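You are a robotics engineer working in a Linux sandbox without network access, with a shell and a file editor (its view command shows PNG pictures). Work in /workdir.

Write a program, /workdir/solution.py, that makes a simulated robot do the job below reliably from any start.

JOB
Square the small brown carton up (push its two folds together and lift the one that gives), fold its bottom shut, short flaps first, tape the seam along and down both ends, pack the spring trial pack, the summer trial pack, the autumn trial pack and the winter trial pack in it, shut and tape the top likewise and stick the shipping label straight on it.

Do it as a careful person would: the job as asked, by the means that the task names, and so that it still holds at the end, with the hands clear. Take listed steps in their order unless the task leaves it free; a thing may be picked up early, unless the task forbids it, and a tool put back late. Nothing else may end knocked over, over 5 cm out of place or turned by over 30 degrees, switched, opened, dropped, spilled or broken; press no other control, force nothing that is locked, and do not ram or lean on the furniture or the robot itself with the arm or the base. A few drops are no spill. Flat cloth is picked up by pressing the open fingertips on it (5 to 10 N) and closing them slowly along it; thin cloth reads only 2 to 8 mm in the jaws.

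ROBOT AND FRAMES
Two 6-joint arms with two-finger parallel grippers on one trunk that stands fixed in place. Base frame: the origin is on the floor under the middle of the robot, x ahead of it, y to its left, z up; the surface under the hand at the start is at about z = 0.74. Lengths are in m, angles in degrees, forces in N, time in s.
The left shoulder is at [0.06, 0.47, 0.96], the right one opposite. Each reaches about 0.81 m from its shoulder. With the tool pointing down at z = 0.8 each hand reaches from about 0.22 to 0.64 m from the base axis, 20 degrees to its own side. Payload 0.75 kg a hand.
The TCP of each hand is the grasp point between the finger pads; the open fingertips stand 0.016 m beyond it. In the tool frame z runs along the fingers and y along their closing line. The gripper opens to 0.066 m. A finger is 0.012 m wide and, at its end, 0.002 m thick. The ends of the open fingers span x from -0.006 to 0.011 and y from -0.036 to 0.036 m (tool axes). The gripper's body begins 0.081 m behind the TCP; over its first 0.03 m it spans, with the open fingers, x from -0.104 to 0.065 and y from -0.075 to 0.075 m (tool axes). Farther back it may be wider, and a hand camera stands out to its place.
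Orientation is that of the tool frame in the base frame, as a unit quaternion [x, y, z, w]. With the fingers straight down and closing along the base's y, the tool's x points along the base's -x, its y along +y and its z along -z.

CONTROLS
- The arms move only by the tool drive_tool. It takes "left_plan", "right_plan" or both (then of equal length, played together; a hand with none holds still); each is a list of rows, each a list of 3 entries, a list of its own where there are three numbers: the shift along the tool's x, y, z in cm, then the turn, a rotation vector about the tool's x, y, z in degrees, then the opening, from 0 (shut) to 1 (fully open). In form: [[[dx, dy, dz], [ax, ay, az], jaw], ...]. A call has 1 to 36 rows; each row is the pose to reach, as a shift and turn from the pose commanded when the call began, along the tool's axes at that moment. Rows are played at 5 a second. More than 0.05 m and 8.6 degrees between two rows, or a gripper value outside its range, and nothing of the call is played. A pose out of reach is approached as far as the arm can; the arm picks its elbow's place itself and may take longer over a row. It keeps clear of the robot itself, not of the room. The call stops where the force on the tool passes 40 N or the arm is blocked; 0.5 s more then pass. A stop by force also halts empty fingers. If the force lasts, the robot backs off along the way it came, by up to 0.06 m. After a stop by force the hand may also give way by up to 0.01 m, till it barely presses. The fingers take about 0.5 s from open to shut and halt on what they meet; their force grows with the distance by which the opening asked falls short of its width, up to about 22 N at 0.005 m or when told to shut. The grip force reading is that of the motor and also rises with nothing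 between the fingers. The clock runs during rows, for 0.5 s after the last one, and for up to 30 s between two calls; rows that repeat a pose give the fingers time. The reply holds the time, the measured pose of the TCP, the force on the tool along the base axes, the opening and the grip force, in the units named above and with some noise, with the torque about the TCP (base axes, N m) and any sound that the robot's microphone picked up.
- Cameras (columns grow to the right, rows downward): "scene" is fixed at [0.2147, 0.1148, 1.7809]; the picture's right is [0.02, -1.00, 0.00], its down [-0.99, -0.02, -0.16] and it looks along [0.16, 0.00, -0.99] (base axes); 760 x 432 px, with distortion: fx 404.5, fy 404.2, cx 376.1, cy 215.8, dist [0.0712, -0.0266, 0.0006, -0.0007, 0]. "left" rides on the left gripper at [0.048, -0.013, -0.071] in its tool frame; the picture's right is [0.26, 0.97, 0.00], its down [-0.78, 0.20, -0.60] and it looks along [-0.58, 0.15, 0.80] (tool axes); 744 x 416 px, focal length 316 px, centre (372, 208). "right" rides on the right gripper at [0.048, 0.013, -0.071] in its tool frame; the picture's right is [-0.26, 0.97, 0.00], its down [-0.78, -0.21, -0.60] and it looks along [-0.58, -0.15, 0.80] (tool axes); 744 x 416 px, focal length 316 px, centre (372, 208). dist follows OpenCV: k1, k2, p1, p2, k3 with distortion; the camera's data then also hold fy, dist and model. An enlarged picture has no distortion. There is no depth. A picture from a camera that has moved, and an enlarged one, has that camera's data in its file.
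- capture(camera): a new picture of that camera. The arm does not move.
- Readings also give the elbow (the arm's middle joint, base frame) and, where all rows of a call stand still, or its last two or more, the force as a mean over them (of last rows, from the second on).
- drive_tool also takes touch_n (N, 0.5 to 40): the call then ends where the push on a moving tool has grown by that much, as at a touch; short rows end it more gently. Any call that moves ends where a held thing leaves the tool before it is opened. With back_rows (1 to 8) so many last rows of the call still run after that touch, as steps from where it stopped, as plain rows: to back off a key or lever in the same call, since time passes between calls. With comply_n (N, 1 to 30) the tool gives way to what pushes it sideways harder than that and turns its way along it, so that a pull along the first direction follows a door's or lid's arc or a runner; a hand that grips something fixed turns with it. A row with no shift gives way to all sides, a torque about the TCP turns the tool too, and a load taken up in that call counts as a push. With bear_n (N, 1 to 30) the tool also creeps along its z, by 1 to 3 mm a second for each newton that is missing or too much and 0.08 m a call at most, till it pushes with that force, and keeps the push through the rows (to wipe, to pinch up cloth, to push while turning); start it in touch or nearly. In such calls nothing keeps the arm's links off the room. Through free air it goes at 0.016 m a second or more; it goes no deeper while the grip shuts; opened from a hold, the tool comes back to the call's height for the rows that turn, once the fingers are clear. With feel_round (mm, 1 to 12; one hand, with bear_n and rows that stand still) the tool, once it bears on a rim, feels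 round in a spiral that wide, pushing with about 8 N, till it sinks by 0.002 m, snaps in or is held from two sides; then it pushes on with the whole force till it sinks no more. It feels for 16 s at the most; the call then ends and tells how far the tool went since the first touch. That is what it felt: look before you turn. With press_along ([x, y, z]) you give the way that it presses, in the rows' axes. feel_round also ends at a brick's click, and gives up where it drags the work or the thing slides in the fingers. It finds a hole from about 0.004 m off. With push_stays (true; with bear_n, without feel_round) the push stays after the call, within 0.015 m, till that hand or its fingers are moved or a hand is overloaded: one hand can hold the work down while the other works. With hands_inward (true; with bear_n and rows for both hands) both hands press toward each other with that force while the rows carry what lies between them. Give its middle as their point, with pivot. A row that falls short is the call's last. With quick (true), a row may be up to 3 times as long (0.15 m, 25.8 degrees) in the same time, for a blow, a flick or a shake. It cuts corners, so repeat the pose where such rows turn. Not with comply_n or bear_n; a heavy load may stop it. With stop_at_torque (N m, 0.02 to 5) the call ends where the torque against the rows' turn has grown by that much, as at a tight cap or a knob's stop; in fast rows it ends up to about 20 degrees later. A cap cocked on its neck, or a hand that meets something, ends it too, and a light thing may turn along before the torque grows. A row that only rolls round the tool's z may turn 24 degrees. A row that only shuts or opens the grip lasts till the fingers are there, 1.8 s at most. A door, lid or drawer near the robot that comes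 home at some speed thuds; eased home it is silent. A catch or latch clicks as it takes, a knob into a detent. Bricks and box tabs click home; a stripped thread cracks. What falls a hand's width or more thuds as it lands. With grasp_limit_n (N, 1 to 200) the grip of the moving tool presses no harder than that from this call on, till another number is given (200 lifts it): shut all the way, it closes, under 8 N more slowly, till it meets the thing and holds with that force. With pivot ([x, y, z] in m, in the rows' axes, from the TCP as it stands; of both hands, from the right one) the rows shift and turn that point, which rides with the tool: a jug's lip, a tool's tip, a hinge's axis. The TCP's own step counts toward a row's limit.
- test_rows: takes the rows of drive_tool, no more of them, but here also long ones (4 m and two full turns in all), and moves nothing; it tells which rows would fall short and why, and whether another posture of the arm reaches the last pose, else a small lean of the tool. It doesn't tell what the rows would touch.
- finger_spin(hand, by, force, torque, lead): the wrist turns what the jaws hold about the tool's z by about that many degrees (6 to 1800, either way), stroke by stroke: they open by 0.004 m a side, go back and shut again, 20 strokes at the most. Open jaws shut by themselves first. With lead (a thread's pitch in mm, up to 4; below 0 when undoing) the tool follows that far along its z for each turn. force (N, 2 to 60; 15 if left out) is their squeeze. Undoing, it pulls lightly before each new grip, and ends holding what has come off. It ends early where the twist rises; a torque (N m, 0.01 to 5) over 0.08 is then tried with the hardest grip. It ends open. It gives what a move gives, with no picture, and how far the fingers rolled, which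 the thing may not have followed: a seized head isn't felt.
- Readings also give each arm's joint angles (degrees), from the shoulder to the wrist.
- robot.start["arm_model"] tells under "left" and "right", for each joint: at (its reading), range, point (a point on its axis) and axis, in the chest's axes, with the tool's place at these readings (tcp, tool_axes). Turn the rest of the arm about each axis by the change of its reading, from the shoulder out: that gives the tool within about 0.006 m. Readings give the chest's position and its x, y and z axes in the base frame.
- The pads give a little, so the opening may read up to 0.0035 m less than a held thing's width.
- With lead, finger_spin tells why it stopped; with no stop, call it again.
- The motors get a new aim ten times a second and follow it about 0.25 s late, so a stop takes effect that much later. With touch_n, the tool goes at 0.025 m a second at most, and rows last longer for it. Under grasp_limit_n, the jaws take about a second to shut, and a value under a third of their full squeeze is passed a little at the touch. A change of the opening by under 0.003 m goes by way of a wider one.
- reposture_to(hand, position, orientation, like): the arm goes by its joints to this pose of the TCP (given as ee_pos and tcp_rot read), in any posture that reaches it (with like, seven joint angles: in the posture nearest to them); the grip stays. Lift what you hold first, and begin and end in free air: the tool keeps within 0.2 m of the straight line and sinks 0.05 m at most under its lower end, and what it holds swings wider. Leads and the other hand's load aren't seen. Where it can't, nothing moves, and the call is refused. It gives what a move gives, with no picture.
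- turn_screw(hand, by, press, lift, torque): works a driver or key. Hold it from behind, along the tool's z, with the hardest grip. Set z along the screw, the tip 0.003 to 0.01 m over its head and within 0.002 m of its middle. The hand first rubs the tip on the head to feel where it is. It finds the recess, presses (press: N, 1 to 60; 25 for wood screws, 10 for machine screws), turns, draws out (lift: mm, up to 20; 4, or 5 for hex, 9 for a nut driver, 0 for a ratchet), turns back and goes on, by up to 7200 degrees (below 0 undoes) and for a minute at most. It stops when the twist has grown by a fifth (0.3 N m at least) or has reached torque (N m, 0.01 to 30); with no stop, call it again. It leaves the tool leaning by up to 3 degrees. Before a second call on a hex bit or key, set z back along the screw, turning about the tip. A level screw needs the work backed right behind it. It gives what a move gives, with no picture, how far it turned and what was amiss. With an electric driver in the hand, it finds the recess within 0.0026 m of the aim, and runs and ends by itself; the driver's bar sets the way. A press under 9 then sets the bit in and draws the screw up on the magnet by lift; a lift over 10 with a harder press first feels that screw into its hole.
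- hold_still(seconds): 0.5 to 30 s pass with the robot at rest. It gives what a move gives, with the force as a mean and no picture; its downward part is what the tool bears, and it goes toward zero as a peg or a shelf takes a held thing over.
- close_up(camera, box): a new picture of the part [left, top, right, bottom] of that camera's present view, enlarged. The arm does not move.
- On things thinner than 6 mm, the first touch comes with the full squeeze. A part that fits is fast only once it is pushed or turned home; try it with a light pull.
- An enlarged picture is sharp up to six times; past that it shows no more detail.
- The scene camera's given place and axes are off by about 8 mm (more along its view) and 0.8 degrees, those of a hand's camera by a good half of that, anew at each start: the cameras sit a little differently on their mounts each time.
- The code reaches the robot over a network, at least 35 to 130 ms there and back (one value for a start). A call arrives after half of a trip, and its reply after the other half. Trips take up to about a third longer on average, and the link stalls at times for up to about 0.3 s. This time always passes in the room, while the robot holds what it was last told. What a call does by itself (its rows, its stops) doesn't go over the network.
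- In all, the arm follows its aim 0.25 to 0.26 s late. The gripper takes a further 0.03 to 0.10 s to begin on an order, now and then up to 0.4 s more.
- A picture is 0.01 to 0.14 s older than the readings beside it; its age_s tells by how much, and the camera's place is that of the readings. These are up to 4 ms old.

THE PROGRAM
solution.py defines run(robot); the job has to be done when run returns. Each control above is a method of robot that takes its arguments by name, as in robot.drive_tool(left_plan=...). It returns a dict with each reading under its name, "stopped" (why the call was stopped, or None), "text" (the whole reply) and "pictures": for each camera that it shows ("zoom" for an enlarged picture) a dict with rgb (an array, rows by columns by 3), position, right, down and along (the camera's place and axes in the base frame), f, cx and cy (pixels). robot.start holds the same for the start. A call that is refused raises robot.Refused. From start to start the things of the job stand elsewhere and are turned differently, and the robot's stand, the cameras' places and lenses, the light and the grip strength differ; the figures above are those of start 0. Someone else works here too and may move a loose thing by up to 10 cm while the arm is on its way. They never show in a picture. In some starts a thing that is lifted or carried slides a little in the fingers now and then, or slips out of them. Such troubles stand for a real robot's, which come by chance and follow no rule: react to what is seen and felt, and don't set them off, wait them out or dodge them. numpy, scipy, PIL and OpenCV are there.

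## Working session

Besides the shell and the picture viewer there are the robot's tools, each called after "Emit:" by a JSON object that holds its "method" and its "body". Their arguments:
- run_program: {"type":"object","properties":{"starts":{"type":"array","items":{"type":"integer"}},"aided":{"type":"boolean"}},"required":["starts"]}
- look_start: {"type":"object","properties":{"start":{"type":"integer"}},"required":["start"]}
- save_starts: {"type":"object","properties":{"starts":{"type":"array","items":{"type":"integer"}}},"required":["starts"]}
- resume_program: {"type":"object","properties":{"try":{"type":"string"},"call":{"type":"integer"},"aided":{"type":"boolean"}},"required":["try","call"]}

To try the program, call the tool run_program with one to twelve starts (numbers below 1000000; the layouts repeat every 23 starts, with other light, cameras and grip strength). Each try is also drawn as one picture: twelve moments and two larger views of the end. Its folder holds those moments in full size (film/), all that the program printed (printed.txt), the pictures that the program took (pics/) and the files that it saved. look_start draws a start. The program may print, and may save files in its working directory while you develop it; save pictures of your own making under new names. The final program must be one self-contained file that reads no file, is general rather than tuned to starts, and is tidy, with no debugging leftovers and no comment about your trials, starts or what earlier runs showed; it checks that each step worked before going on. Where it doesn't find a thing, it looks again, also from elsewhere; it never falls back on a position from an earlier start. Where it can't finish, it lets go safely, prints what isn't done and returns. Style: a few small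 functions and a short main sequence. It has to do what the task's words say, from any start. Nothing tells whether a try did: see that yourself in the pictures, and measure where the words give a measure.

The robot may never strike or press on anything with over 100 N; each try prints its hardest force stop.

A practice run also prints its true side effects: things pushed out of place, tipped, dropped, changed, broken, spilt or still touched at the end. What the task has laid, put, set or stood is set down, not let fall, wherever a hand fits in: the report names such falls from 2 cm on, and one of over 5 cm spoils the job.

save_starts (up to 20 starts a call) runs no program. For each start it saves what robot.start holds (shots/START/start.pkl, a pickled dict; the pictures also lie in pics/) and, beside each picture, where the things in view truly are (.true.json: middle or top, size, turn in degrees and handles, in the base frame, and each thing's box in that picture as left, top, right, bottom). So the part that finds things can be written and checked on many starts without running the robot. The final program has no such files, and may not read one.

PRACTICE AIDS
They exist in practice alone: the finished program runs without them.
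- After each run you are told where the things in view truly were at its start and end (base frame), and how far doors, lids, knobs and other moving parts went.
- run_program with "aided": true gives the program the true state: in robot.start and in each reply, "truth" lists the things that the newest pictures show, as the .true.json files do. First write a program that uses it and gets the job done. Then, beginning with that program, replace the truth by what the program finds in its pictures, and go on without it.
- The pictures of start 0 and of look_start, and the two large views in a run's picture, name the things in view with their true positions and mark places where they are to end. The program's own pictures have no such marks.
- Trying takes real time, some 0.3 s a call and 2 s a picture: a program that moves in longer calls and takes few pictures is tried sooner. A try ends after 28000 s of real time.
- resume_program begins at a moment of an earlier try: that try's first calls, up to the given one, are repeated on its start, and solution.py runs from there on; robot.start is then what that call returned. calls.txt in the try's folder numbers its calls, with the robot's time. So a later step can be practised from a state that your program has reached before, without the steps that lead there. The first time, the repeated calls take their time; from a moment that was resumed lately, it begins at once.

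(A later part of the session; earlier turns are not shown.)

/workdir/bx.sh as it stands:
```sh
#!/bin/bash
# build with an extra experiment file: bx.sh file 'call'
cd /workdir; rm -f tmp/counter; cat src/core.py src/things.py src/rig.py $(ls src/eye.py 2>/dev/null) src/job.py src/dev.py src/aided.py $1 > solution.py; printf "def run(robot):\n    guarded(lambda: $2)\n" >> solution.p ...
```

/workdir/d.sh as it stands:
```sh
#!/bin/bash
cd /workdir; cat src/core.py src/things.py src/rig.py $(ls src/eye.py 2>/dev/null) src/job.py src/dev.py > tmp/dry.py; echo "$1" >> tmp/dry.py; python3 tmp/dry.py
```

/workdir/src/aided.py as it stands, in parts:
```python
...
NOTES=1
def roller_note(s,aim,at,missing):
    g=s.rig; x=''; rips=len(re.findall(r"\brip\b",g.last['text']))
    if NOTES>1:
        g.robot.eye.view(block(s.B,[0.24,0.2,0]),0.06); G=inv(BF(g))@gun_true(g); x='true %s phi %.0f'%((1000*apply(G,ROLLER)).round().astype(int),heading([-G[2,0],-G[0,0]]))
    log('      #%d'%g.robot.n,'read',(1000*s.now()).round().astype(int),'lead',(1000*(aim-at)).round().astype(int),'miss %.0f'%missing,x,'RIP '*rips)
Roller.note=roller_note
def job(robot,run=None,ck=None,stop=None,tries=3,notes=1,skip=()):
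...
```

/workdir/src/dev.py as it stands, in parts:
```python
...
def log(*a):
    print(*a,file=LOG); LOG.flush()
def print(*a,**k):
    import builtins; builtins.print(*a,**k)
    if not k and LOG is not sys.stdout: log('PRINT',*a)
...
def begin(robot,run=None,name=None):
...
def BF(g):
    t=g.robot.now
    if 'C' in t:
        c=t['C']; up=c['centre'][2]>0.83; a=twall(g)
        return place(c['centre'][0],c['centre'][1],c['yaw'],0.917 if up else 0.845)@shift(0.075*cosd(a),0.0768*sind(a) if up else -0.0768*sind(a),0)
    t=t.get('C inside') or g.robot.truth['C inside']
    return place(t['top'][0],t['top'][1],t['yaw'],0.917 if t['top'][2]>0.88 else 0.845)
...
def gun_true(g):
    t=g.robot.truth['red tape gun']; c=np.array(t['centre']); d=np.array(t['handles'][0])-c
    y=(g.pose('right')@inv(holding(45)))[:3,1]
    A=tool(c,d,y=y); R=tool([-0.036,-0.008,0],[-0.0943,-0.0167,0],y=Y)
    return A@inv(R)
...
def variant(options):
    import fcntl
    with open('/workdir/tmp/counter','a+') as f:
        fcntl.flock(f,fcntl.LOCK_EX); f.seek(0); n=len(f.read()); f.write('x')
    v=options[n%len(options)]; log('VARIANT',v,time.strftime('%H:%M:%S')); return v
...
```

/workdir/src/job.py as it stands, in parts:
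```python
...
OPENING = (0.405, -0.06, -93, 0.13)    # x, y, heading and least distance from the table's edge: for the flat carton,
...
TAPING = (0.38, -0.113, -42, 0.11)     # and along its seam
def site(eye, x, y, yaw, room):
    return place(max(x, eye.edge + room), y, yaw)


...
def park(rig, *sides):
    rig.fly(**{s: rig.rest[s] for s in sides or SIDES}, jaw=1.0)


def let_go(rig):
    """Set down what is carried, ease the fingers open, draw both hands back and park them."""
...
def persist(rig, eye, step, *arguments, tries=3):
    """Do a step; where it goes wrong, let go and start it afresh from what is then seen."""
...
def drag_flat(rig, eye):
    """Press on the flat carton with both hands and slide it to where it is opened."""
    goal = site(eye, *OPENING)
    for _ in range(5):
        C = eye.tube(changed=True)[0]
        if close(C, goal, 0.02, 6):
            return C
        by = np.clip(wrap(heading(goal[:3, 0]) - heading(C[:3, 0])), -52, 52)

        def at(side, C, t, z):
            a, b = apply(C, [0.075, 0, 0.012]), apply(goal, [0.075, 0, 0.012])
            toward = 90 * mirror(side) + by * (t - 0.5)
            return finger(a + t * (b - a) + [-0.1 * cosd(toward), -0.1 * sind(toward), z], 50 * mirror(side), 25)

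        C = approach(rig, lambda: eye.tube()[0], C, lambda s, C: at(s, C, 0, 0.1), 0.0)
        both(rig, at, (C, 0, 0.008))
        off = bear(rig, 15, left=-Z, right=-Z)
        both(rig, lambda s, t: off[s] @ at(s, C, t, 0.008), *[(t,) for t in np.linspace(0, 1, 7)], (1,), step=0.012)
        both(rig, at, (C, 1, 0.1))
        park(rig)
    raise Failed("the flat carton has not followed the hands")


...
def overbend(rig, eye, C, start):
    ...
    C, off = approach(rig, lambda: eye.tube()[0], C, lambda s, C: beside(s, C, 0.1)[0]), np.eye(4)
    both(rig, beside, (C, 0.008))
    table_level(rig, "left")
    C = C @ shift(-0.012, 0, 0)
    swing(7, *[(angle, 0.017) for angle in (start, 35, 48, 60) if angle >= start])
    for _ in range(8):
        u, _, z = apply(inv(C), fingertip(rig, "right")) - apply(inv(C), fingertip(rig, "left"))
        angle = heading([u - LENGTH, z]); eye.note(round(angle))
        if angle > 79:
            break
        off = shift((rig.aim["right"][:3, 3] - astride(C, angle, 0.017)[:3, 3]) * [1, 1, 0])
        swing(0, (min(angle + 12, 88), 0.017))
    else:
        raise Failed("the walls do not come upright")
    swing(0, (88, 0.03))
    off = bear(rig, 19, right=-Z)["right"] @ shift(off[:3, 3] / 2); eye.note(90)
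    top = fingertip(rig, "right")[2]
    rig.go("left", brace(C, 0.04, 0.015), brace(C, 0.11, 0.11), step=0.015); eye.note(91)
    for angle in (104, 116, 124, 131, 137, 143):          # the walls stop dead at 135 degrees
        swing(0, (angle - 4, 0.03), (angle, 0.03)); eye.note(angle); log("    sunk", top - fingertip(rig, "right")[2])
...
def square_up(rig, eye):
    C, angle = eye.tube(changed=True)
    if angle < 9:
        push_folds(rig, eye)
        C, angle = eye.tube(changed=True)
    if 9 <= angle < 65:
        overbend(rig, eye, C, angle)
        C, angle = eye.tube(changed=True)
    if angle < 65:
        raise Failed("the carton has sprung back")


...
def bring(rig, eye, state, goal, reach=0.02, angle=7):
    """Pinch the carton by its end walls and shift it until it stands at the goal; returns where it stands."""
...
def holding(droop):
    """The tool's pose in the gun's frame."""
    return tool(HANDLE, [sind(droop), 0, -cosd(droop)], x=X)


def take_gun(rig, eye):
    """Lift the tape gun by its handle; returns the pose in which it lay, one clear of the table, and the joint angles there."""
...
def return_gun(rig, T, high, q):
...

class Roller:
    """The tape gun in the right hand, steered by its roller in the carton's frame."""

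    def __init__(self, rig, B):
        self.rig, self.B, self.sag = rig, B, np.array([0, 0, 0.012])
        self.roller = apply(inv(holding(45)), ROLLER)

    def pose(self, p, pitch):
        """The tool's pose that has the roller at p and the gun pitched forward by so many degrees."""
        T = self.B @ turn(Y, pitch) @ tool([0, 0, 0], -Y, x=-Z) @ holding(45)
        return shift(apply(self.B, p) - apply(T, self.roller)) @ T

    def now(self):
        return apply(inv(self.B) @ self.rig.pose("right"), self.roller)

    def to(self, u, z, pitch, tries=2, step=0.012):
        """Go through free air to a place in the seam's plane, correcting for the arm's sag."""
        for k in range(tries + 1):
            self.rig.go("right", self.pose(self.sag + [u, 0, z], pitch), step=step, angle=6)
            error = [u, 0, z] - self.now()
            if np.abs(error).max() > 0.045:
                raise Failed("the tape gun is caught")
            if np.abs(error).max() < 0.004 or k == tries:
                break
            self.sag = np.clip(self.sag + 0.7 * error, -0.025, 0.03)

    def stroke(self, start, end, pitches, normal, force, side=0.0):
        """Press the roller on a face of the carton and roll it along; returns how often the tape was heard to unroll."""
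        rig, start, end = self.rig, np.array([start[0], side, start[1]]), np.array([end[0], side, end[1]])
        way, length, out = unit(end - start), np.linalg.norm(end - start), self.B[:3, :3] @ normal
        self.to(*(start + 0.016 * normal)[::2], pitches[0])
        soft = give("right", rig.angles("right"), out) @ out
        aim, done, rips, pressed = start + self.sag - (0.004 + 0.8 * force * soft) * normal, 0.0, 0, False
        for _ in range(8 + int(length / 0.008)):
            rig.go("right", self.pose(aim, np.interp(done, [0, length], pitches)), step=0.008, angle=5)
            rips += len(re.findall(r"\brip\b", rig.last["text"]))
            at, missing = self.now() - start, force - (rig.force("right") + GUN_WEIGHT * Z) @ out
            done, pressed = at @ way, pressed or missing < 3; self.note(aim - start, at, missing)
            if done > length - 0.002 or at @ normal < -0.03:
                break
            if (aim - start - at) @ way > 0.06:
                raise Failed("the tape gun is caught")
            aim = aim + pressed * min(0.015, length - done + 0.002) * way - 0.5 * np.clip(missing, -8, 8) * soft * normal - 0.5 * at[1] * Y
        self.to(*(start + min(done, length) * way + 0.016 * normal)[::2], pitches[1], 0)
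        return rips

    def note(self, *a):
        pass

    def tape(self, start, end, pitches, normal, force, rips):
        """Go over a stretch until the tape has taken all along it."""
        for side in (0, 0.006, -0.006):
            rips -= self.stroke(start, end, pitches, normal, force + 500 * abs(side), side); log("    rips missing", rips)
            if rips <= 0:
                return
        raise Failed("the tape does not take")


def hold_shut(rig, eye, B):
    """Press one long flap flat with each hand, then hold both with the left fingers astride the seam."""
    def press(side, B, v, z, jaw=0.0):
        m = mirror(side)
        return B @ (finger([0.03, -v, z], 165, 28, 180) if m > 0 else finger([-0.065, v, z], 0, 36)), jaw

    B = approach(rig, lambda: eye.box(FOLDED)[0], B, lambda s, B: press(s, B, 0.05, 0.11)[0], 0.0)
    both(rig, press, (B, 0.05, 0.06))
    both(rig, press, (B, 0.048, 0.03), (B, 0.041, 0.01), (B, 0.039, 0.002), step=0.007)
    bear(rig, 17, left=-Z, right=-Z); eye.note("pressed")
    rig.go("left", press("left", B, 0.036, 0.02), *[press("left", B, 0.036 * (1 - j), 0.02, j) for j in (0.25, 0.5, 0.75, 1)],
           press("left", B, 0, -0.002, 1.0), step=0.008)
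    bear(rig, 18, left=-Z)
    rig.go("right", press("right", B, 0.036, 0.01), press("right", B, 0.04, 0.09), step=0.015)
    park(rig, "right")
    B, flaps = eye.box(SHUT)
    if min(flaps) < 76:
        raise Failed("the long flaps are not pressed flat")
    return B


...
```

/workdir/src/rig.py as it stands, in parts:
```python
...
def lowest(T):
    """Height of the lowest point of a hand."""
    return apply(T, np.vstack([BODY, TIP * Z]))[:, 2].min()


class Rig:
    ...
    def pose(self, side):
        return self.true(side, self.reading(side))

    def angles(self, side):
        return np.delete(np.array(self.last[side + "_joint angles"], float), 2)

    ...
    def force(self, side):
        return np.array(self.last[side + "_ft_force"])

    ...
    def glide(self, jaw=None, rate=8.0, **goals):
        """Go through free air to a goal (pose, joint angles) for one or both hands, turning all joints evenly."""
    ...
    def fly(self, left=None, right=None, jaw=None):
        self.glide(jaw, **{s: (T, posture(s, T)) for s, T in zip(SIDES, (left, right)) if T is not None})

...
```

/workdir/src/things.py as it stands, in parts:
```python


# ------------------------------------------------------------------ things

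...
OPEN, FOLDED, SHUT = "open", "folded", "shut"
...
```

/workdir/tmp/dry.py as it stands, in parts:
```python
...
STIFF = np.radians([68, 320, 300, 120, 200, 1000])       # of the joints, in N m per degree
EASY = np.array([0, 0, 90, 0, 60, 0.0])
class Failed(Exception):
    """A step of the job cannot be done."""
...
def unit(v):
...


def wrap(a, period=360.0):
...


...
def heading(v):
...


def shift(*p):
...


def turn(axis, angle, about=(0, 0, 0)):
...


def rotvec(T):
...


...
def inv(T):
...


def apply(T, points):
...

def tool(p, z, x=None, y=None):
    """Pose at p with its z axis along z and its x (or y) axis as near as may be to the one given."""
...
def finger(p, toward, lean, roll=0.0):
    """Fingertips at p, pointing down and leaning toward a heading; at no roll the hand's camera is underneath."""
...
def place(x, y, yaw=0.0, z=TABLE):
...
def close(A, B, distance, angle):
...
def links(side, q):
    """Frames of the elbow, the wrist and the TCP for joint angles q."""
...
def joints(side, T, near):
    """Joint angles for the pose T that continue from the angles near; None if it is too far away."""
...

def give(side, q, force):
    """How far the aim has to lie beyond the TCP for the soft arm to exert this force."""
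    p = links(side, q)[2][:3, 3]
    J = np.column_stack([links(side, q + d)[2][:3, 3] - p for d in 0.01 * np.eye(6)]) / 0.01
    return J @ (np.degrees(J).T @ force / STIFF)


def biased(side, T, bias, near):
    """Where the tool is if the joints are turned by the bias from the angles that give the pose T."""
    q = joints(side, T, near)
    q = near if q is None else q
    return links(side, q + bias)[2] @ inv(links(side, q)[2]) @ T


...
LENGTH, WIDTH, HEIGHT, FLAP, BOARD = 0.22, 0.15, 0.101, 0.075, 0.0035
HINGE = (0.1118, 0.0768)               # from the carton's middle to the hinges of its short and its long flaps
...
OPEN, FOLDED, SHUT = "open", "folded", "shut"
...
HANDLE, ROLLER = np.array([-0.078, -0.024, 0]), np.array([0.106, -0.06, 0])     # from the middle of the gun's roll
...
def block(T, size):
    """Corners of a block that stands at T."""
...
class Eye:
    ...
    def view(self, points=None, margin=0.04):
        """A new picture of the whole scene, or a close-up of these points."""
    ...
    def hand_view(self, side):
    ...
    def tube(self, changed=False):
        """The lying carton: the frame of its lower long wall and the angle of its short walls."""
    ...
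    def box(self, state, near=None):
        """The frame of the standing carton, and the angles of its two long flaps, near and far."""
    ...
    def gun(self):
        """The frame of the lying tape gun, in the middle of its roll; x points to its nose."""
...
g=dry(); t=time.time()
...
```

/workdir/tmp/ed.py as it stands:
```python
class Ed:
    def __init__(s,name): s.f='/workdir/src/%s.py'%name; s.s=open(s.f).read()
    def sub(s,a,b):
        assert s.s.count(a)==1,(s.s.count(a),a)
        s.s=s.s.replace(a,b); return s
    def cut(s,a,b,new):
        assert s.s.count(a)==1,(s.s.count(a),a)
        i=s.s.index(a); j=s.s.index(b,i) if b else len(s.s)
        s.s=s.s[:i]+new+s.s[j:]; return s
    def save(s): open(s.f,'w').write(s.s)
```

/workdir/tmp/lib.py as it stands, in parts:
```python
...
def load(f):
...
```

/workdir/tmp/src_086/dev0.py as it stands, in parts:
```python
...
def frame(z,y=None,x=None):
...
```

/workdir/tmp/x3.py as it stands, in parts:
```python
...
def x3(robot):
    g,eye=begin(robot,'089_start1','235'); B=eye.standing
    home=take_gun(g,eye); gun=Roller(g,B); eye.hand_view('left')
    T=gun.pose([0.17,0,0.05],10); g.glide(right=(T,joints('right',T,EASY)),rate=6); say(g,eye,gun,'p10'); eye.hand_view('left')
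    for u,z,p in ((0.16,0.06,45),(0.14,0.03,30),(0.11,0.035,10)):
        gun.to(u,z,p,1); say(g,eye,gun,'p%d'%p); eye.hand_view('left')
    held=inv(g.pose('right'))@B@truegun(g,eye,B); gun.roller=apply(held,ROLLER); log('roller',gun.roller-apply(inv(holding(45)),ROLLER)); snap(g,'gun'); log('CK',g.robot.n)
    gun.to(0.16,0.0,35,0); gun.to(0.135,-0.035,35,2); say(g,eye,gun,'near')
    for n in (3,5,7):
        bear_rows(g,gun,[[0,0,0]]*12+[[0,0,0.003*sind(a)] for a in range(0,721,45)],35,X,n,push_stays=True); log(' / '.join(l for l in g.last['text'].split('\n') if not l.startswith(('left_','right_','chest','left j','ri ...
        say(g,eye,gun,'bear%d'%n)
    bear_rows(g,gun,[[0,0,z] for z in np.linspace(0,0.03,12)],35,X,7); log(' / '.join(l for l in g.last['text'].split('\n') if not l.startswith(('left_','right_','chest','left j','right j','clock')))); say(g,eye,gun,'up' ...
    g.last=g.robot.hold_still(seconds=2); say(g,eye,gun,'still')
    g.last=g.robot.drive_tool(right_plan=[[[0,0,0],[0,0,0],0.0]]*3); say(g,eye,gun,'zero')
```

Emit:
{"method": "resume_program", "body": {"try": "089_start1", "call": 235, "aided": true}}

```text
start 1: the program ran to its end; ended at 459 s after 17 calls; force stops 0; side effects: tc gun is still touched; picture: runs/091_start1/film.png
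truly, at the start (base frame, m): small brown carton middle [0.471, -0.083, 0.742], turned -66.0 degrees; spring trial pack middle [0.389, 0.313, 0.76], turned -138.0 degrees; small brown carton inside top [0.43, -0.101, 0.818], turned -66.0 degrees; summer trial pack middle [0.411, 0.158, 0.76], turned 133.0 degrees; autumn trial pack middle [0.486, 0.291, 0.76], turned -173.0 degrees; winter trial pack middle [0.525, 0.174, 0.76], turned -89.0 degrees; shipping label middle [0.652, 0.165, 0.815], turned -118.0 degrees; small brown carton left bottom flap middle [0.379, -0.085, 0.748], turned to 0.0 degrees (shut 90.0, open 0.0); small brown carton front bottom flap middle [0.389, -0.119, 0.742], turned to 0.0 degrees (shut 90.0, open 0.0); small brown carton left wall middle [0.456, -0.051, 0.748], turned to 2.0 degrees (shut 90.0, open 0.0); small brown carton left top flap middle [0.534, -0.017, 0.748], turned to 0.0 degrees (shut 90.0, open 0.0); small brown carton back bottom flap middle [0.449, -0.256, 0.751], turned to 0.0 degrees (shut 90.0, open 0.0); small brown carton front top flap middle [0.552, -0.047, 0.742], turned to 0.0 degrees (shut 90.0, open 0.0); small brown carton back wall middle [0.531, -0.22, 0.751], turned to 178.0 degrees (shut 90.0, open 0.0); label feeder middle [0.675, 0.153, 0.777], turned -118.0 degrees; small brown carton back top flap middle [0.612, -0.184, 0.751], turned to 0.0 degrees (shut 90.0, open 0.0)
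truly, at the end (base frame, m): small brown carton middle [0.349, -0.18, 0.866], turned -51.0 degrees; spring trial pack middle [0.389, 0.313, 0.76], turned -138.0 degrees; small brown carton inside top [0.409, -0.131, 0.911], turned -51.0 degrees; summer trial pack middle [0.53, 0.424, 0.76], turned 91.0 degrees; autumn trial pack middle [0.486, 0.291, 0.76], turned -173.0 degrees; winter trial pack middle [0.591, 0.326, 0.76], turned -89.0 degrees; shipping label middle [0.652, 0.165, 0.815], turned -118.0 degrees; small brown carton left bottom flap middle [0.363, -0.077, 0.915], turned to 87.9 degrees (shut 90.0, open 0.0); red tape gun middle [0.625, -0.303, 1.039], turned 149.0 degrees; small brown carton left wall middle [0.34, -0.047, 0.866], turned to 87.4 degrees (shut 90.0, open 0.0); small brown carton front bottom flap middle [0.358, -0.173, 0.954], turned to 16.6 degrees (shut 90.0, open 0.0); small brown carton back bottom flap middle [0.473, -0.088, 0.955], turned to -0.7 degrees (shut 90.0, open 0.0); small brown carton back wall middle [0.473, -0.088, 0.866], turned to 92.6 degrees (shut 90.0, open 0.0); small brown carton left top flap middle [0.341, -0.048, 0.781], turned to 1.3 degrees (shut 90.0, open 0.0); small brown carton right bottom flap middle [0.46, -0.191, 0.925], turned to 72.2 degrees (shut 90.0, open 0.0); small brown carton back top flap middle [0.47, -0.09, 0.778], turned to 5.5 degrees (shut 90.0, open 0.0)
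truly, parts that move: small brown carton left bottom flap turns from 90 (shut) to 0 (open) degrees: 0 at the start, -11.2 to 104.4 on the way, 87.9 at the end; small brown carton front bottom flap turns from 90 (shut) to 0 (open) degrees: 0 at the start, -4.2 to 44.9 on the way, 16.6 at the end; small brown carton left wall turns from 90 (shut) to 0 (open) degrees: 2 at the start, 2 to 135 on the way, 87.4 at the end; small brown carton left top flap turns from 90 (shut) to 0 (open) degrees: 0 at the start, -1.6 to 4.5 on the way, 1.3 at the end; small brown carton back bottom flap turns from 90 (shut) to 0 (open) degrees: 0 at the start, -0.7 to 0 on the way, -0.7 at the end; small brown carton front top flap turns from 90 (shut) to 0 (open) degrees: 0 at the start, -2.6 to 3.3 on the way, 1.4 at the end; small brown carton back wall turns from 90 (shut) to 0 (open) degrees: 178 at the start, 45 to 178 on the way, 92.6 at the end; small brown carton back top flap turns from 90 (shut) to 0 (open) degrees: 0 at the start, 0 to 13.2 on the way, 5.5 at the end
```

```bash
cd /workdir && cat runs/091_start1/log.txt | cut -c1-200; python3 - <<'E'
s=open('tmp/x3.py').read()
s=s.replace("g,eye=begin(robot,'089_start1','235'); B=eye.standing","g,eye=begin(robot,'089_start1','235'); g.last=robot.start; let_go(g); persist(g,eye,fold_flaps); B=hold_shut(g,eye,bring(g,eye,FOLDED,TAPING,0.018,5)); log('HELD',g.robot.n)")
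open('tmp/x3.py','w').write(s)
E
./bx.sh tmp/x3.py 'x3(robot)'
```

```text
resumed at 235 clock 434.7 434.1
  gun #237 0.623 -0.473 24 err (-5 -7 1.0) m0.95 1.9s
  stays 0.96 [ 0.0034 -0.0016 -0.8696]
    grasp [-0.0069 -0.0017  0.0011] 0.0218
p10 #249 t456 read [168  -6  35] true [159  24  29] phi 9 F [-6. -5. -7.] w0.0218  
  LIMIT right -99.0 [ 0.6485 -0.3221  1.0937] [  0.  44.  28.  54.  91. -28.]
  #251 drive_tool:  | right hand out of reach, approached as far as the arm can: row 7 (row 7: the arm is stretched; short by 0.011 m and 4.0 degrees)
  LIMIT right -99.0 [ 0.6503 -0.3222  1.0939] [ -0.  53.  16.  55.  94. -24.]
  #252 drive_tool:  | right hand out of reach, approached as far as the arm can: row 1 (row 1: the arm is stretched; short by 0.009 m and 4.0 degrees)
CRASH Stopped('a pose is out of reach') play:333 < <genexpr>:289 < move:289 < resume:338 < play:331 < <genexpr>:289 < move:289 < go:292
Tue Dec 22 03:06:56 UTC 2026
```

Emit:
{"method": "resume_program", "body": {"try": "089_start1", "call": 235, "aided": true}}

```text
start 1: the program ran to its end; ended at 592 s after 83 calls; force stops 0; side effects: trial carton back bottom is still touched; trial carton front bottom is still touched; tc gun is still touched; picture: runs/092_start1/film.png
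truly, at the start (base frame, m): small brown carton middle [0.471, -0.083, 0.742], turned -66.0 degrees; spring trial pack middle [0.389, 0.313, 0.76], turned -138.0 degrees; small brown carton inside top [0.43, -0.101, 0.818], turned -66.0 degrees; summer trial pack middle [0.411, 0.158, 0.76], turned 133.0 degrees; autumn trial pack middle [0.486, 0.291, 0.76], turned -173.0 degrees; winter trial pack middle [0.525, 0.174, 0.76], turned -89.0 degrees; shipping label middle [0.652, 0.165, 0.815], turned -118.0 degrees; small brown carton left bottom flap middle [0.379, -0.085, 0.748], turned to 0.0 degrees (shut 90.0, open 0.0); small brown carton front bottom flap middle [0.389, -0.119, 0.742], turned to 0.0 degrees (shut 90.0, open 0.0); small brown carton left wall middle [0.456, -0.051, 0.748], turned to 2.0 degrees (shut 90.0, open 0.0); small brown carton left top flap middle [0.534, -0.017, 0.748], turned to 0.0 degrees (shut 90.0, open 0.0); small brown carton back bottom flap middle [0.449, -0.256, 0.751], turned to 0.0 degrees (shut 90.0, open 0.0); small brown carton front top flap middle [0.552, -0.047, 0.742], turned to 0.0 degrees (shut 90.0, open 0.0); small brown carton back wall middle [0.531, -0.22, 0.751], turned to 178.0 degrees (shut 90.0, open 0.0); label feeder middle [0.675, 0.153, 0.777], turned -118.0 degrees; small brown carton back top flap middle [0.612, -0.184, 0.751], turned to 0.0 degrees (shut 90.0, open 0.0)
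truly, at the end (base frame, m): small brown carton middle [0.36, -0.181, 0.866], turned -38.0 degrees; spring trial pack middle [0.389, 0.313, 0.76], turned -138.0 degrees; small brown carton inside top [0.408, -0.121, 0.911], turned -38.0 degrees; summer trial pack middle [0.53, 0.424, 0.76], turned 91.0 degrees; autumn trial pack middle [0.486, 0.291, 0.76], turned -173.0 degrees; winter trial pack middle [0.591, 0.326, 0.76], turned -89.0 degrees; shipping label middle [0.652, 0.165, 0.815], turned -118.0 degrees; small brown carton left bottom flap middle [0.35, -0.075, 0.913], turned to 90.0 degrees (shut 90.0, open 0.0); red tape gun middle [0.627, -0.298, 1.042], turned 149.0 degrees; small brown carton left wall middle [0.32, -0.052, 0.866], turned to 89.7 degrees (shut 90.0, open 0.0); small brown carton back bottom flap middle [0.432, -0.09, 0.917], turned to 90.3 degrees (shut 90.0, open 0.0); small brown carton front bottom flap middle [0.384, -0.151, 0.917], turned to 89.9 degrees (shut 90.0, open 0.0); small brown carton back wall middle [0.456, -0.06, 0.866], turned to 90.3 degrees (shut 90.0, open 0.0); small brown carton right bottom flap middle [0.466, -0.166, 0.913], turned to 90.0 degrees (shut 90.0, open 0.0); small brown carton right wall middle [0.496, -0.19, 0.866], turned to 89.7 degrees (shut 90.0, open 0.0); leaflet middle [0.905, -0.188, 0.873], turned -87.0 degrees
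truly, parts that move: small brown carton left bottom flap turns from 90 (shut) to 0 (open) degrees: 0 at the start, 0 to 105.8 on the way, 90 at the end; small brown carton front bottom flap turns from 90 (shut) to 0 (open) degrees: 0 at the start, 0 to 90.3 on the way, 89.9 at the end; small brown carton left wall turns from 90 (shut) to 0 (open) degrees: 2 at the start, 2 to 90.8 on the way, 89.7 at the end; small brown carton left top flap turns from 90 (shut) to 0 (open) degrees: 0 at the start, 0 to 1.3 on the way, 1.2 at the end; small brown carton back bottom flap turns from 90 (shut) to 0 (open) degrees: 0 at the start, -1.9 to 90.3 on the way, 90.3 at the end; small brown carton front top flap turns from 90 (shut) to 0 (open) degrees: 0 at the start, -5.4 to 3.6 on the way, 3.6 at the end; small brown carton back wall turns from 90 (shut) to 0 (open) degrees: 178 at the start, 89.2 to 178 on the way, 90.3 at the end; small brown carton back top flap turns from 90 (shut) to 0 (open) degrees: 0 at the start, 0 to 10.2 on the way, 1.8 at the end
```

```bash
cd /workdir && cat runs/092_start1/log.txt | cut -c1-420
```

```text
resumed at 235 clock 434.7 434.1
  #236 drive_tool:  | right hand out of reach, approached as far as the arm can: row 4 (row 4: the arm can't take that pose from this posture; short by 0.01 m and 5.0 degrees)
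  box #244 open 0.408 -0.131 -52 f[12  2] true [15, -1, 88, 71] w87 t90 err (0 2 0.6) m0.70 3.0s
  box #247 open 0.398 -0.122 -51 f[54  1] true [15, -1, 88, 71] w87 t90 err (-9 11 1.9) m0.67 2.7s
  box #254 open 0.377 0.006 -85 f[19 -5] true [15, -1, 88, 71] w87 t90 err (-6 -3 -1.7) m0.83 1.5s
  box #255 open 0.378 0.007 -83 f[16 -4] true [15, -1, 88, 71] w87 t90 err (-4 -2 0.3) m0.82 1.6s
  box #258 open 0.378 0.006 -82 f[18 -5] true [15, -1, 88, 71] w87 t90 err (-5 -3 1.0) m0.68 2.4s
    short #261 0.381 0.012 -80 [18, -1, 106, 108] [-2  4  6] [0 1 6] 
  #262 drive_tool: stopped in row 7 (right hand): the held thing left the tool; the commanded pose is now the | 
    tucked #265 0.385 0.011 -78 [41, -1, 104, 86] [-1  2  6] [-6 -4 15] 
    out #271 0.383 0.008 -80 [18, 50, 86, 88] [ 1 -2  3] [1 1 1] 
    near #273 0.386 0.011 -81 [76, 76, 89, 89] [ 1  0 12] [-4 -4 14] 
  box #277 folded 0.382 0.009 -81 f[40 37] true [38, 38, 86, 86] w90 t90 err (-3 -2 -0.3) m0.96 1.3s
  box #278 folded 0.382 0.008 -81 f[40 37] true [38, 38, 86, 86] w90 t90 err (-3 -3 -0.1) m0.96 1.4s
  box #280 folded 0.382 0.008 -81 f[40 37] true [38, 38, 86, 86] w90 t90 err (-3 -2 -0.3) m0.96 1.3s
  box #287 folded 0.404 -0.121 -42 f[38 38] true [38, 38, 86, 86] w90 t90 err (-3 -4 -0.5) m0.95 1.2s
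  box #289 folded 0.403 -0.120 -43 f[38 37] true [38, 38, 86, 86] w90 t90 err (-4 -3 -1.0) m0.95 1.2s
    pressed #295 0.410 -0.118 -39 [90, 90, 90, 90] [ 5 -4 15] [ 3  1 17] 
  box #301 shut 0.404 -0.123 -38 f[89 89] true [90, 90, 90, 90] w90 t90 err (-5 -2 -0.4) m0.96 1.3s
HELD 301
  gun #303 0.623 -0.473 24 err (-5 -7 1.0) m0.95 2.0s
  stays 0.95 [ 0.0036 -0.0028 -0.9152]
    grasp [-0.0065 -0.0017  0.0009] 0.0217
p10 #315 t589 read [167  -5  35] true [169 -18  30] phi 10 F [-5. -6. -8.] w0.0219  
  LIMIT right -99.0 [ 0.651  -0.3192  1.0937] [  1.  46.  24.  54.  92. -26.]
  #317 drive_tool:  | right hand out of reach, approached as far as the arm can: row 6 (row 6: the arm is stretched; short by 0.005 m and 2.0 degrees)
  LIMIT right -99.0 [ 0.645  -0.313   1.1002] [  1.  51.  18.  54.  93. -26.]
  LIMIT right -99.0 [ 0.6524 -0.3192  1.0939] [  1.  51.  18.  54.  93. -26.]
  #318 drive_tool:  | right hand out of reach, approached as far as the arm can: row 1 (row 1: the arm is stretched; short by 0.014 m and 6.0 degrees)
CRASH Stopped('a pose is out of reach') play:333 < <genexpr>:289 < move:289 < resume:338 < play:331 < <genexpr>:289 < move:289 < go:292
```

```bash
cd /workdir && cat > tmp/t1.py <<'E'
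exec(open('/workdir/tmp/lib.py').read())
class R: pass
for bx in (0.38,0.41,0.43):
  for z0 in (0.917,0.845):
    B=place(bx,-0.113,-42,z0); gun=Roller(None,B)
    for u,z,ps in ((0.16,-0.04,(20,30,40)),(0.14,0.035,(10,20,30)),(-0.16,-0.04,(-50,-60,-70,-80))):
        out=[]
        for p in ps:
            T=gun.pose([u,0,z+0.015],p); q=joints('right',T,EASY)
            out.append('%d:%s low%.2f'%(p,'--' if q is None else q.round().astype(int),lowest(T)))
        print(bx,z0,u,z,' '.join(out))
E
python3 tmp/t1.py
```

```text
0.38 0.917 0.16 -0.04 20:[  6  20  77  47  64 -48] low1.04 30:[  2  28  71  53  71 -47] low1.02 40:[ -1  36  64  58  78 -44] low0.99
0.38 0.917 0.14 0.035 10:[ 14  10  73  34  65 -36] low1.13 20:[  8  17  68  42  72 -37] low1.12 30:[  3  24  63  50  78 -36] low1.09
0.38 0.917 -0.16 -0.04 -50:[ 97  34  65 -64  83  37] low1.00 -60:[ 99  43  57 -69  89  33] low0.97 -70:[101  52  50 -75  93  27] low0.93 -80:[103  61  42 -81  97  22] low0.89
0.38 0.845 0.16 -0.04 20:[  6  23  86  52  56 -59] low0.97 30:[  2  31  79  57  65 -57] low0.94 40:[ -1  40  70  61  73 -54] low0.92
0.38 0.845 0.14 0.035 10:[ 14  10  87  38  54 -45] low1.06 20:[  8  17  81  47  62 -47] low1.04 30:[  3  24  75  53  69 -47] low1.02
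0.38 0.845 -0.16 -0.04 -50:[ 97  38  72 -65  78  47] low0.93 -60:[ 99  48  63 -70  85  42] low0.90 -70:[101  58  53 -75  91  36] low0.86 -80:[103  69  41 -80  96  28] low0.82
0.41 0.917 0.16 -0.04 20:[  6  26  67  46  66 -45] low1.04 30:[  2  35  59  52  74 -43] low1.02 40:[ -1  44  49  57  82 -39] low0.99
0.41 0.917 0.14 0.035 10:[ 13  17  64  33  68 -35] low1.13 20:[  7  24  57  42  75 -34] low1.12 30:[  3  32  50  49  81 -32] low1.09
0.41 0.917 -0.16 -0.04 -50:[ 94  33  66 -64  80  36] low1.00 -60:[ 96  42  59 -70  85  32] low0.97 -70:[ 98  50  53 -76  90  28] low0.93 -80:[100  59  46 -82  94  23] low0.89
0.41 0.845 0.16 -0.04 20:[  6  29  77  50  58 -56] low0.97 30:[  2  37  68  55  67 -53] low0.94 40:[ -1  47  58  59  76 -48] low0.92
0.41 0.845 0.14 0.035 10:[ 13  16  79  38  56 -44] low1.06 20:[  7  23  72  46  64 -45] low1.04 30:[  3  31  64  52  72 -43] low1.02
0.41 0.845 -0.16 -0.04 -50:[ 94  38  73 -66  75  46] low0.93 -60:[ 96  47  65 -71  82  42] low0.90 -70:[ 98  56  55 -76  88  36] low0.86 -80:[100  67  45 -81  93  30] low0.82
0.43 0.917 0.16 -0.04 20:[  5  31  60  45  69 -43] low1.04 30:[  2  40  49  51  77 -39] low1.02 40:[ -1  51  36  57  85 -33] low0.99
0.43 0.917 0.14 0.035 10:[ 12  21  56  33  70 -34] low1.13 20:[  7  29  48  41  78 -32] low1.12 30:[  3  38  37  49  85 -28] low1.09
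0.43 0.917 -0.16 -0.04 -50:[ 91  33  66 -64  78  35] low1.00 -60:[ 94  41  60 -70  83  32] low0.97 -70:[ 96  50  54 -76  88  28] low0.93 -80:[ 98  58  48 -82  92  24] low0.89
0.43 0.845 0.16 -0.04 20:[  5  33  70  49  60 -53] low0.97 30:[  2  42  60  54  70 -50] low0.94 40:[ -1  53  47  58  78 -44] low0.92
0.43 0.845 0.14 0.035 10:[ 12  20  72  37  58 -43] low1.06 20:[  7  27  64  45  66 -43] low1.04 30:[  3  36  56  51  74 -41] low1.02
0.43 0.845 -0.16 -0.04 -50:[ 91  37  73 -67  73  46] low0.93 -60:[ 94  46  65 -72  80  42] low0.90 -70:[ 96  56  57 -76  86  37] low0.86 -80:[ 98  66  47 -82  91  30] low0.82
```

```bash
cd /workdir && python3 - <<'E'
s=open('tmp/x3.py').read()
s=s.replace("g,eye=begin(robot,'089_start1','235'); g.last=robot.start; let_go(g); persist(g,eye,fold_flaps); B=hold_shut(g,eye,bring(g,eye,FOLDED,TAPING,0.018,5)); log('HELD',g.robot.n)","g,eye=begin(robot,'092_start1','301'); B=eye.box(SHUT)[0]")
s=s.replace("((0.16,0.06,45),(0.14,0.03,30),(0.11,0.035,10))","((0.05,0.1,-45),(0.11,0.035,10))").replace("gun.to(0.16,0.0,35,0)","gun.to(0.155,0.01,25,0)").replace("gun.to(u,z,p,1)","gun.to(u,z,p,0,0.025)")
open('tmp/x3.py','w').write(s)
E
./bx.sh tmp/x3.py 'x3(robot)'; sed -n 1,3p runs/092_start1/calls.txt; tail -2 runs/092_start1/calls.txt
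```

```text
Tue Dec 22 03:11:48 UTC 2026
1 0.1 s capture
2 3.5 s drive_tool
3 10.4 s drive_tool
317 591.3 s drive_tool
318 592.2 s drive_tool
```

Emit:
{"method": "resume_program", "body": {"try": "092_start1", "call": 301, "aided": true}}

```text
start 1: the program ran to its end; ended at 631 s after 40 calls; force stops 0; side effects: trial carton is still touched; trial carton left is still touched; tc gun is still touched; trial carton back is still touched; picture: runs/093_start1/film.png
truly, at the start (base frame, m): small brown carton middle [0.471, -0.083, 0.742], turned -66.0 degrees; spring trial pack middle [0.389, 0.313, 0.76], turned -138.0 degrees; small brown carton inside top [0.43, -0.101, 0.818], turned -66.0 degrees; summer trial pack middle [0.411, 0.158, 0.76], turned 133.0 degrees; autumn trial pack middle [0.486, 0.291, 0.76], turned -173.0 degrees; winter trial pack middle [0.525, 0.174, 0.76], turned -89.0 degrees; shipping label middle [0.652, 0.165, 0.815], turned -118.0 degrees; small brown carton left bottom flap middle [0.379, -0.085, 0.748], turned to 0.0 degrees (shut 90.0, open 0.0); small brown carton front bottom flap middle [0.389, -0.119, 0.742], turned to 0.0 degrees (shut 90.0, open 0.0); small brown carton left wall middle [0.456, -0.051, 0.748], turned to 2.0 degrees (shut 90.0, open 0.0); small brown carton left top flap middle [0.534, -0.017, 0.748], turned to 0.0 degrees (shut 90.0, open 0.0); small brown carton back bottom flap middle [0.449, -0.256, 0.751], turned to 0.0 degrees (shut 90.0, open 0.0); small brown carton front top flap middle [0.552, -0.047, 0.742], turned to 0.0 degrees (shut 90.0, open 0.0); small brown carton back wall middle [0.531, -0.22, 0.751], turned to 178.0 degrees (shut 90.0, open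 0.0); label feeder middle [0.675, 0.153, 0.777], turned -118.0 degrees; small brown carton back top flap middle [0.612, -0.184, 0.751], turned to 0.0 degrees (shut 90.0, open 0.0)
truly, at the end (base frame, m): small brown carton middle [0.267, -0.144, 0.86], turned -30.0 degrees; spring trial pack middle [0.389, 0.313, 0.76], turned -138.0 degrees; small brown carton inside top [0.293, -0.076, 0.912], turned -30.0 degrees; summer trial pack middle [0.53, 0.424, 0.76], turned 91.0 degrees; autumn trial pack middle [0.486, 0.291, 0.76], turned -173.0 degrees; winter trial pack middle [0.591, 0.326, 0.76], turned -89.0 degrees; shipping label middle [0.652, 0.165, 0.815], turned -118.0 degrees; red tape gun middle [0.507, -0.205, 0.985], turned 154.0 degrees; small brown carton back wall middle [0.341, -0.01, 0.878], turned to 90.5 degrees (shut 90.0, open 0.0); small brown carton back bottom flap middle [0.31, -0.029, 0.954], turned to 36.7 degrees (shut 90.0, open 0.0); small brown carton right bottom flap middle [0.355, -0.112, 0.932], turned to 86.5 degrees (shut 90.0, open 0.0); small brown carton right wall middle [0.399, -0.131, 0.893], turned to 89.5 degrees (shut 90.0, open 0.0); small brown carton right top flap middle [0.42, -0.132, 0.81], turned to -1.3 degrees (shut 90.0, open 0.0); small brown carton front bottom flap middle [0.262, -0.118, 0.936], turned to 49.3 degrees (shut 90.0, open 0.0); small brown carton left bottom flap middle [0.23, -0.041, 0.9], turned to 87.3 degrees (shut 90.0, open 0.0); small brown carton left wall middle [0.209, -0.022, 0.845], turned to 89.5 degrees (shut 90.0, open 0.0)
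truly, parts that move: small brown carton left bottom flap turns from 90 (shut) to 0 (open) degrees: 0 at the start, 0 to 105.7 on the way, 87.3 at the end; small brown carton front bottom flap turns from 90 (shut) to 0 (open) degrees: 0 at the start, 0 to 90.3 on the way, 49.3 at the end; small brown carton left wall turns from 90 (shut) to 0 (open) degrees: 2 at the start, 2 to 92.5 on the way, 89.5 at the end; small brown carton left top flap turns from 90 (shut) to 0 (open) degrees: 0 at the start, 0 to 1.3 on the way, 1.2 at the end; small brown carton back bottom flap turns from 90 (shut) to 0 (open) degrees: 0 at the start, -2 to 71.6 on the way, 36.7 at the end; small brown carton front top flap turns from 90 (shut) to 0 (open) degrees: 0 at the start, -4.2 to 3.5 on the way, 1.3 at the end; small brown carton back wall turns from 90 (shut) to 0 (open) degrees: 178 at the start, 87.5 to 178 on the way, 90.5 at the end; small brown carton back top flap turns from 90 (shut) to 0 (open) degrees: 0 at the start, 0 to 18.8 on the way, 9.8 at the end
```

```bash
cd /workdir && cat runs/093_start1/log.txt | cut -c1-420
```

```text
resumed at 301 clock 567.3 568.9
  box #302 shut 0.410 -0.134 -36 f[54 37] true [52, 38, 89, 88] w87 t90 err (-3 -3 -0.2) m0.93 1.2s
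  gun #304 0.623 -0.473 24 err (-5 -7 1.0) m0.95 1.8s
  stays 0.96 [ 0.0034 -0.0011 -0.6202]
    grasp [-0.0071 -0.0013  0.0011] 0.0219
p10 #316 t590 read [167  -5  35] true [174 -17  29] phi 10 F [-4. -4. -6.] w0.0215  
p-45 #319 t594 read [43 -4 93] true [ 50 -14  91] phi -45 F [ 1. -4. -6.] w0.0215  
p10 #322 t597 read [112  -9  30] true [118  -9  25] phi 9 F [-4. -5. -6.] w0.0215  
roller [ 0.0022 -0.0067  0.0035]
CK 324
near #329 t604 read [136   1 -36] true [137   0 -36] phi 35 F [-7. -6. -6.] w0.0215  
stops so far: 2
bear3 #331 t610 read [118  -7 -55] true [126   1 -56] phi 34 F [10.  5. -5.] w0.0215  
stops so far: 2
bear5 #333 t617 read [109 -10 -57] true [125   5 -61] phi 30 F [11.  4. -4.] w0.0218  
stops so far: 2
bear7 #335 t623 read [ 12  -1 -49] true [128  10 -54] phi 33 F [ 6.  5. -5.] w0.0219  
stops so far: 2
up #337 t626 read [ -1  -3 -24] true [121  -9 -29] phi 31 F [10.  5. -4.] w0.0219  
still #339 t629 read [ -1  -2 -23] true [121  -9 -28] phi 31 F [ 8.  6. -5.] w0.0219  
zero #341 t631 read [ -2  -2 -23] true [121  -9 -28] phi 31 F [ 8.  5. -4.] w0.0219  
```

```bash
cd /workdir && python3 - <<'E'
import pickle,glob
for run,a,b in (('089_start1',250,503),):
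  for n in range(a,b):
    try: d=pickle.load(open('runs/%s/ck/%d.pkl'%(run,n),'rb'))[0]
    except: continue
    t=d['last']['text']
    if 'heard' in t and t!=globals().get('p'): print(n,[l for l in t.split('\n') if 'heard' in l or 'times' in l])
    p=t
E
grep -h -i "rip" runs/06[4-7]_start11/log.txt | cut -c1-220 | head -40
```

```text
259 ['heard: rip']
261 ['heard: rip']
265 ['heard: rip']
266 ['heard: snap']
281 ['heard: rip']
283 ['heard: snap']
374 ['heard: rip']
375 ['heard: snap']
449 ['heard: rip']
457 ['heard: snap']
471 ['heard: rip']
474 ['heard: snap']
487 ['heard: rip']
490 ['heard: snap']
gripped #80 bbf=-2.3 bw=92.6 fbf=44.5 ftf=0.6 lbf=88.6 lw=87.4 rbf=91.2 rtf=-0.0 rw=87.4 | ([0.273, -0.014, 0.871], -86.0, 90) | F [-0.4  3.   1.9] [-0.7 -4.1 13.7]
gripped #235 lbf=90 ltf=9 lw=89 rbf=90 rtf=5 | ([0.397, 0.014, 0.793], -116.0, 90) | F [-2.7  1.2  1.1] [-1.7 -3.2  1.8]
gripped #233 bbf=90 fbf=90 rbf=90 | ([0.404, 0.038, 0.793], -95.0, 90) | F [ 0.2 -1.5  2.3] [0.3 1.1 1.7]
gripped #346 bbf=90 btf=48 ftf=-26 lbf=90 ltf=86 lw=89 rbf=90 rtf=98 | ([0.404, 0.013, 0.8], -94.0, 90) | F [-5.   1.9  3.5] [-7.9 -6.  23.9]
```

```bash
cd /workdir && python3 - <<'E'
exec(open('/workdir/tmp/ed.py').read())
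Ed('core').cut('def give(side','def biased','''def yielding(side, q, force, point=(0, 0, 0)):
    """By how many degrees the soft joints have to be aimed off for a point of the tool to exert this force."""
    J = np.array([apply(links(side, q + d)[2], point) - apply(links(side, q)[2], point) for d in 0.01 * np.eye(6)]) / 0.01
    return np.degrees(J) @ force / STIFF


def give(side, q, force):
    """How far the aim has to lie beyond the TCP for the soft arm to exert this force."""
    return 100 * (links(side, q + yielding(side, q, force) / 100)[2] - links(side, q)[2])[:3, 3]


''').save()
e=Ed('job')
e.sub('''        by = np.clip(wrap(heading(goal[:3, 0]) - heading(C[:3, 0])), -52, 52)
''','''        by = wrap(heading(goal[:3, 0]) - heading(C[:3, 0]))
        by = np.clip(1.1 * by + np.clip(by, -4, 4), -56, 56)                  # the soft arms fall short
''')
e.sub('''        if angle > 79:
            break''','''        if angle > 84:
            break''').sub('(min(angle + 12, 88), 0.017)','(min(angle + 12, 91), 0.017)')
e.sub('''        C, angle = eye.tube(changed=True)
    if 9 <= angle < 65:
''','''        C, angle = eye.tube(changed=True)
    elif angle < 45 and not close(C, site(eye, *OPENING), 0.05, 18):
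        drag_flat(rig, eye)
        C, angle = eye.tube()
    if 9 <= angle < 65:
''')
e.cut('class Roller:','def hold_shut','''class Roller:
    """The tape gun in the right hand, steered by its roller in the carton's frame."""

    def __init__(self, rig, B):
        self.rig, self.B, self.sag, self.held = rig, B, np.array([0, 0, 0.012]), inv(holding(45))

    def pose(self, p, pitch):
        """The tool's pose that has the roller at p and the gun pitched forward by so many degrees."""
        return self.B @ shift(p) @ turn(Y, pitch) @ tool([0, 0, 0], -Y, x=-Z) @ shift(-ROLLER) @ inv(self.held)

    def now(self):
        return apply(inv(self.B) @ self.rig.pose("right") @ self.held, ROLLER)

    def go(self, T, step):
        self.rig.go("right", T, step=step, angle=6)
        return len(re.findall(r"\\brip\\b", self.rig.last["text"]))

    def to(self, u, z, pitch, tries=2, step=0.012):
        """Go through free air to a place in the seam's plane, correcting for the arm's sag."""
        for k in range(tries + 1):
            self.note(self.go(self.pose(self.sag + [u, 0, z], pitch), step))
            error = [u, 0, z] - self.now()
            if np.abs(error).max() > 0.045:
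                raise Failed("the tape gun is caught")
            if np.abs(error).max() < 0.004 or k == tries:
                break
            self.sag = np.clip(self.sag + 0.7 * error, -0.025, 0.03)

    def roll(self, points, pitch, normal, force):
        """Press the roller on a face of the carton and take it through these points; returns how often the tape was heard to unroll."""
        rig, rips, off = self.rig, 0, self.sag.copy()
        lever = apply(inv(self.B) @ self.pose([0, 0, 0], pitch), [0, 0, 0])
        swing = unit(np.cross(Y, lever))
        swing = swing * (swing @ normal)                  # the gun gives way in the fingers, about them
        for p in points:
            T, q = self.pose(p + off - 0.002 * force * swing, pitch), rig.angles("right")
            heard = self.go(biased("right", T, yielding("right", q, -force * self.B[:3, :3] @ normal, apply(self.held, ROLLER)), q), 0.008)
            error = p - self.now()
            if swing @ normal > 0.1:
                error -= 0.85 * max(0, error @ normal) * swing / (swing @ normal)
            off += 0.6 * (error - (error @ normal) * normal * (swing @ normal > 0.1 or 0.0))
            rips += heard; self.note(heard, p, error)
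        return rips

    def note(self, *a):
        pass


''')
e.sub('''            off += 0.6 * (error - (error @ normal) * normal * (swing @ normal > 0.1 or 0.0))
''','''            off += 0.6 * (error - (error @ normal) * normal)
''')
e.save()
Ed('aided').cut('def roller_note','Roller.note','''def roller_note(s,rips,p=None,error=None):
    g=s.rig; x=''; mm=lambda v:str((1000*np.array(v)).round().astype(int)).replace('  ',' ')
    if p is None and not rips: return
    if NOTES>1:
        g.robot.eye.view(block(s.B,[0.24,0.2,0]),0.06); G=inv(BF(g))@gun_true(g); x='true %s phi %.0f'%(mm(apply(G,ROLLER)),heading([-G[2,0],-G[0,0]]))
    log('   #%d'%g.robot.n,*(('want',mm(p),'err',mm(error)) if p is not None else ()),'read',mm(s.now()),x,'F',(s.B[:3,:3].T@g.force('right')).round().astype(int),'RIP '*rips)
''').save()
E
cat > tmp/x3.py <<'E'
def truehold(g,eye,gun):
    eye.view(block(gun.B,[0.3,0.2,0]),0.1); gun.held=inv(g.pose('right'))@gun.B@inv(BF(g))@gun_true(g); D=holding(45)@gun.held
    log('held #%d'%g.robot.n,(1000*(apply(D,ROLLER)-ROLLER)).round(),rotvec(D).round(1))
def x3(robot):
    global NOTES
    g,eye=job(robot,stop=8,notes=0); NOTES=2
    if g.k<8: return
    v=variant(['depth','side','top'])
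    B=hold_shut(g,eye,bring(g,eye,FOLDED,TAPING,0.018,5))
    home=take_gun(g,eye); gun=Roller(g,B); eye.hand_view('left')
    T=gun.pose([0.17,0,0.05],10); g.glide(right=(T,joints('right',T,EASY)),rate=6); truehold(g,eye,gun)
    gun.to(0.05,0.1,-45,0,0.025); truehold(g,eye,gun); gun.to(0.11,0.035,0,1,0.025); truehold(g,eye,gun); eye.hand_view('left')
    wall,top=HINGE[0]+BOARD/2+0.0115,0.0135
    def cut(): gun.to(0.17,0.0,20,0,0.02); gun.to(0.17,0.07,5,0,0.02); truehold(g,eye,gun)
    if v!='top':
        for f,y in ([(5,0),(8,0),(11,0),(14,0)] if v=='depth' else [(12,0.026),(12,-0.018),(12,0.012),(12,0)]):
            log('WALL',f,y); gun.to(wall+0.03,-0.02,30,0,0.02); gun.to(wall+0.016,-0.06,30,1)
            gun.roll([np.array([wall,y,z]) for z in (-0.06,-0.06,-0.052,-0.044,-0.036,-0.028,-0.02,-0.012,-0.004)],30,X,f); eye.hand_view('left')
            gun.to(wall+0.02,-0.006,30,0); cut()
    else:
        for f,y in [(4,0),(7,0),(12,0.026),(12,-0.018),(10,0)]:
            log('TOP',f,y); gun.to(0.108,top+0.016,-10,1,0.02)
            gun.roll([np.array([x,y,top]) for x in (0.108,0.108,0.1,0.09,0.08,0.07,0.06,0.05,0.04,0.03)],-10,Z,f); eye.hand_view('left')
            gun.to(0.03,top+0.03,-10,0); gun.to(0.17,0.08,5,0,0.02); truehold(g,eye,gun)
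    return_gun(g,*home); g.fly(right=B@finger([0.2,0,0.0],180,15),jaw=1.0); eye.hand_view('right'); park(g,'right'); eye.view(block(B,[0.3,0.2,0]),0.03); let_go(g); eye.view(block(B,[0.3,0.2,0]),0.03)
E
./bx.sh tmp/x3.py 'x3(robot)' && ./d.sh "
g=dry(); g.glide(right=(lambda T:(T,joints('right',T,EASY)))(Roller(g,place(0.4,-0.113,-42,0.917)).pose([0.17,0,0.05],10)))
gun=Roller(g,place(0.4,-0.113,-42,0.917)); gun.sag*=0; gun.to(0.14,-0.06,30,0)
for p,n,pt in ((30,X,[0.125,0,-0.05]),(-10,Z,[0.1,0,0.0135]),(-62,-X,[-0.125,0,-0.03])):
    gun.to(pt[0],pt[2],p,0,0.04); gun.roll([np.array(pt)],p,n,12); print(gun.now()-pt)
print(posture('right',gun.B@finger([0.2,0,0.0],180,15)))
" 2>&1 | tail -14
```

```text
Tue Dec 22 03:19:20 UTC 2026
  dry t2  r m48 f7 e61 [ 10  19  61  35  70 -37]
  dry t6  r m40 f2 e63 [  3  30  73  54  67 -50]
  dry t6  r m42 f3 e75 [  5  28  75  54  66 -49]
  dry t9  r m43 f1 e76 [ 11  25  78  55  67 -48]
[-0.0651  0.0057  0.0131]
  dry t11  r m49 f10 e81 [ 33   1  90   5  44 -21]
  dry t12  r m68 f0 e90 [ 33   2  91   5  44 -21]
[-0.0016 -0.0093 -0.0184]
  dry t14  r m32 f16 e69 [ 95  38  69 -72  83  36]
  dry t16  r m32 f1 e69 [ 90  36  71 -72  84  36]
[0.0573 0.0035 0.0131]
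[  19.3098   47.6483   40.9129   13.2728   98.5381 -117.5287]
```

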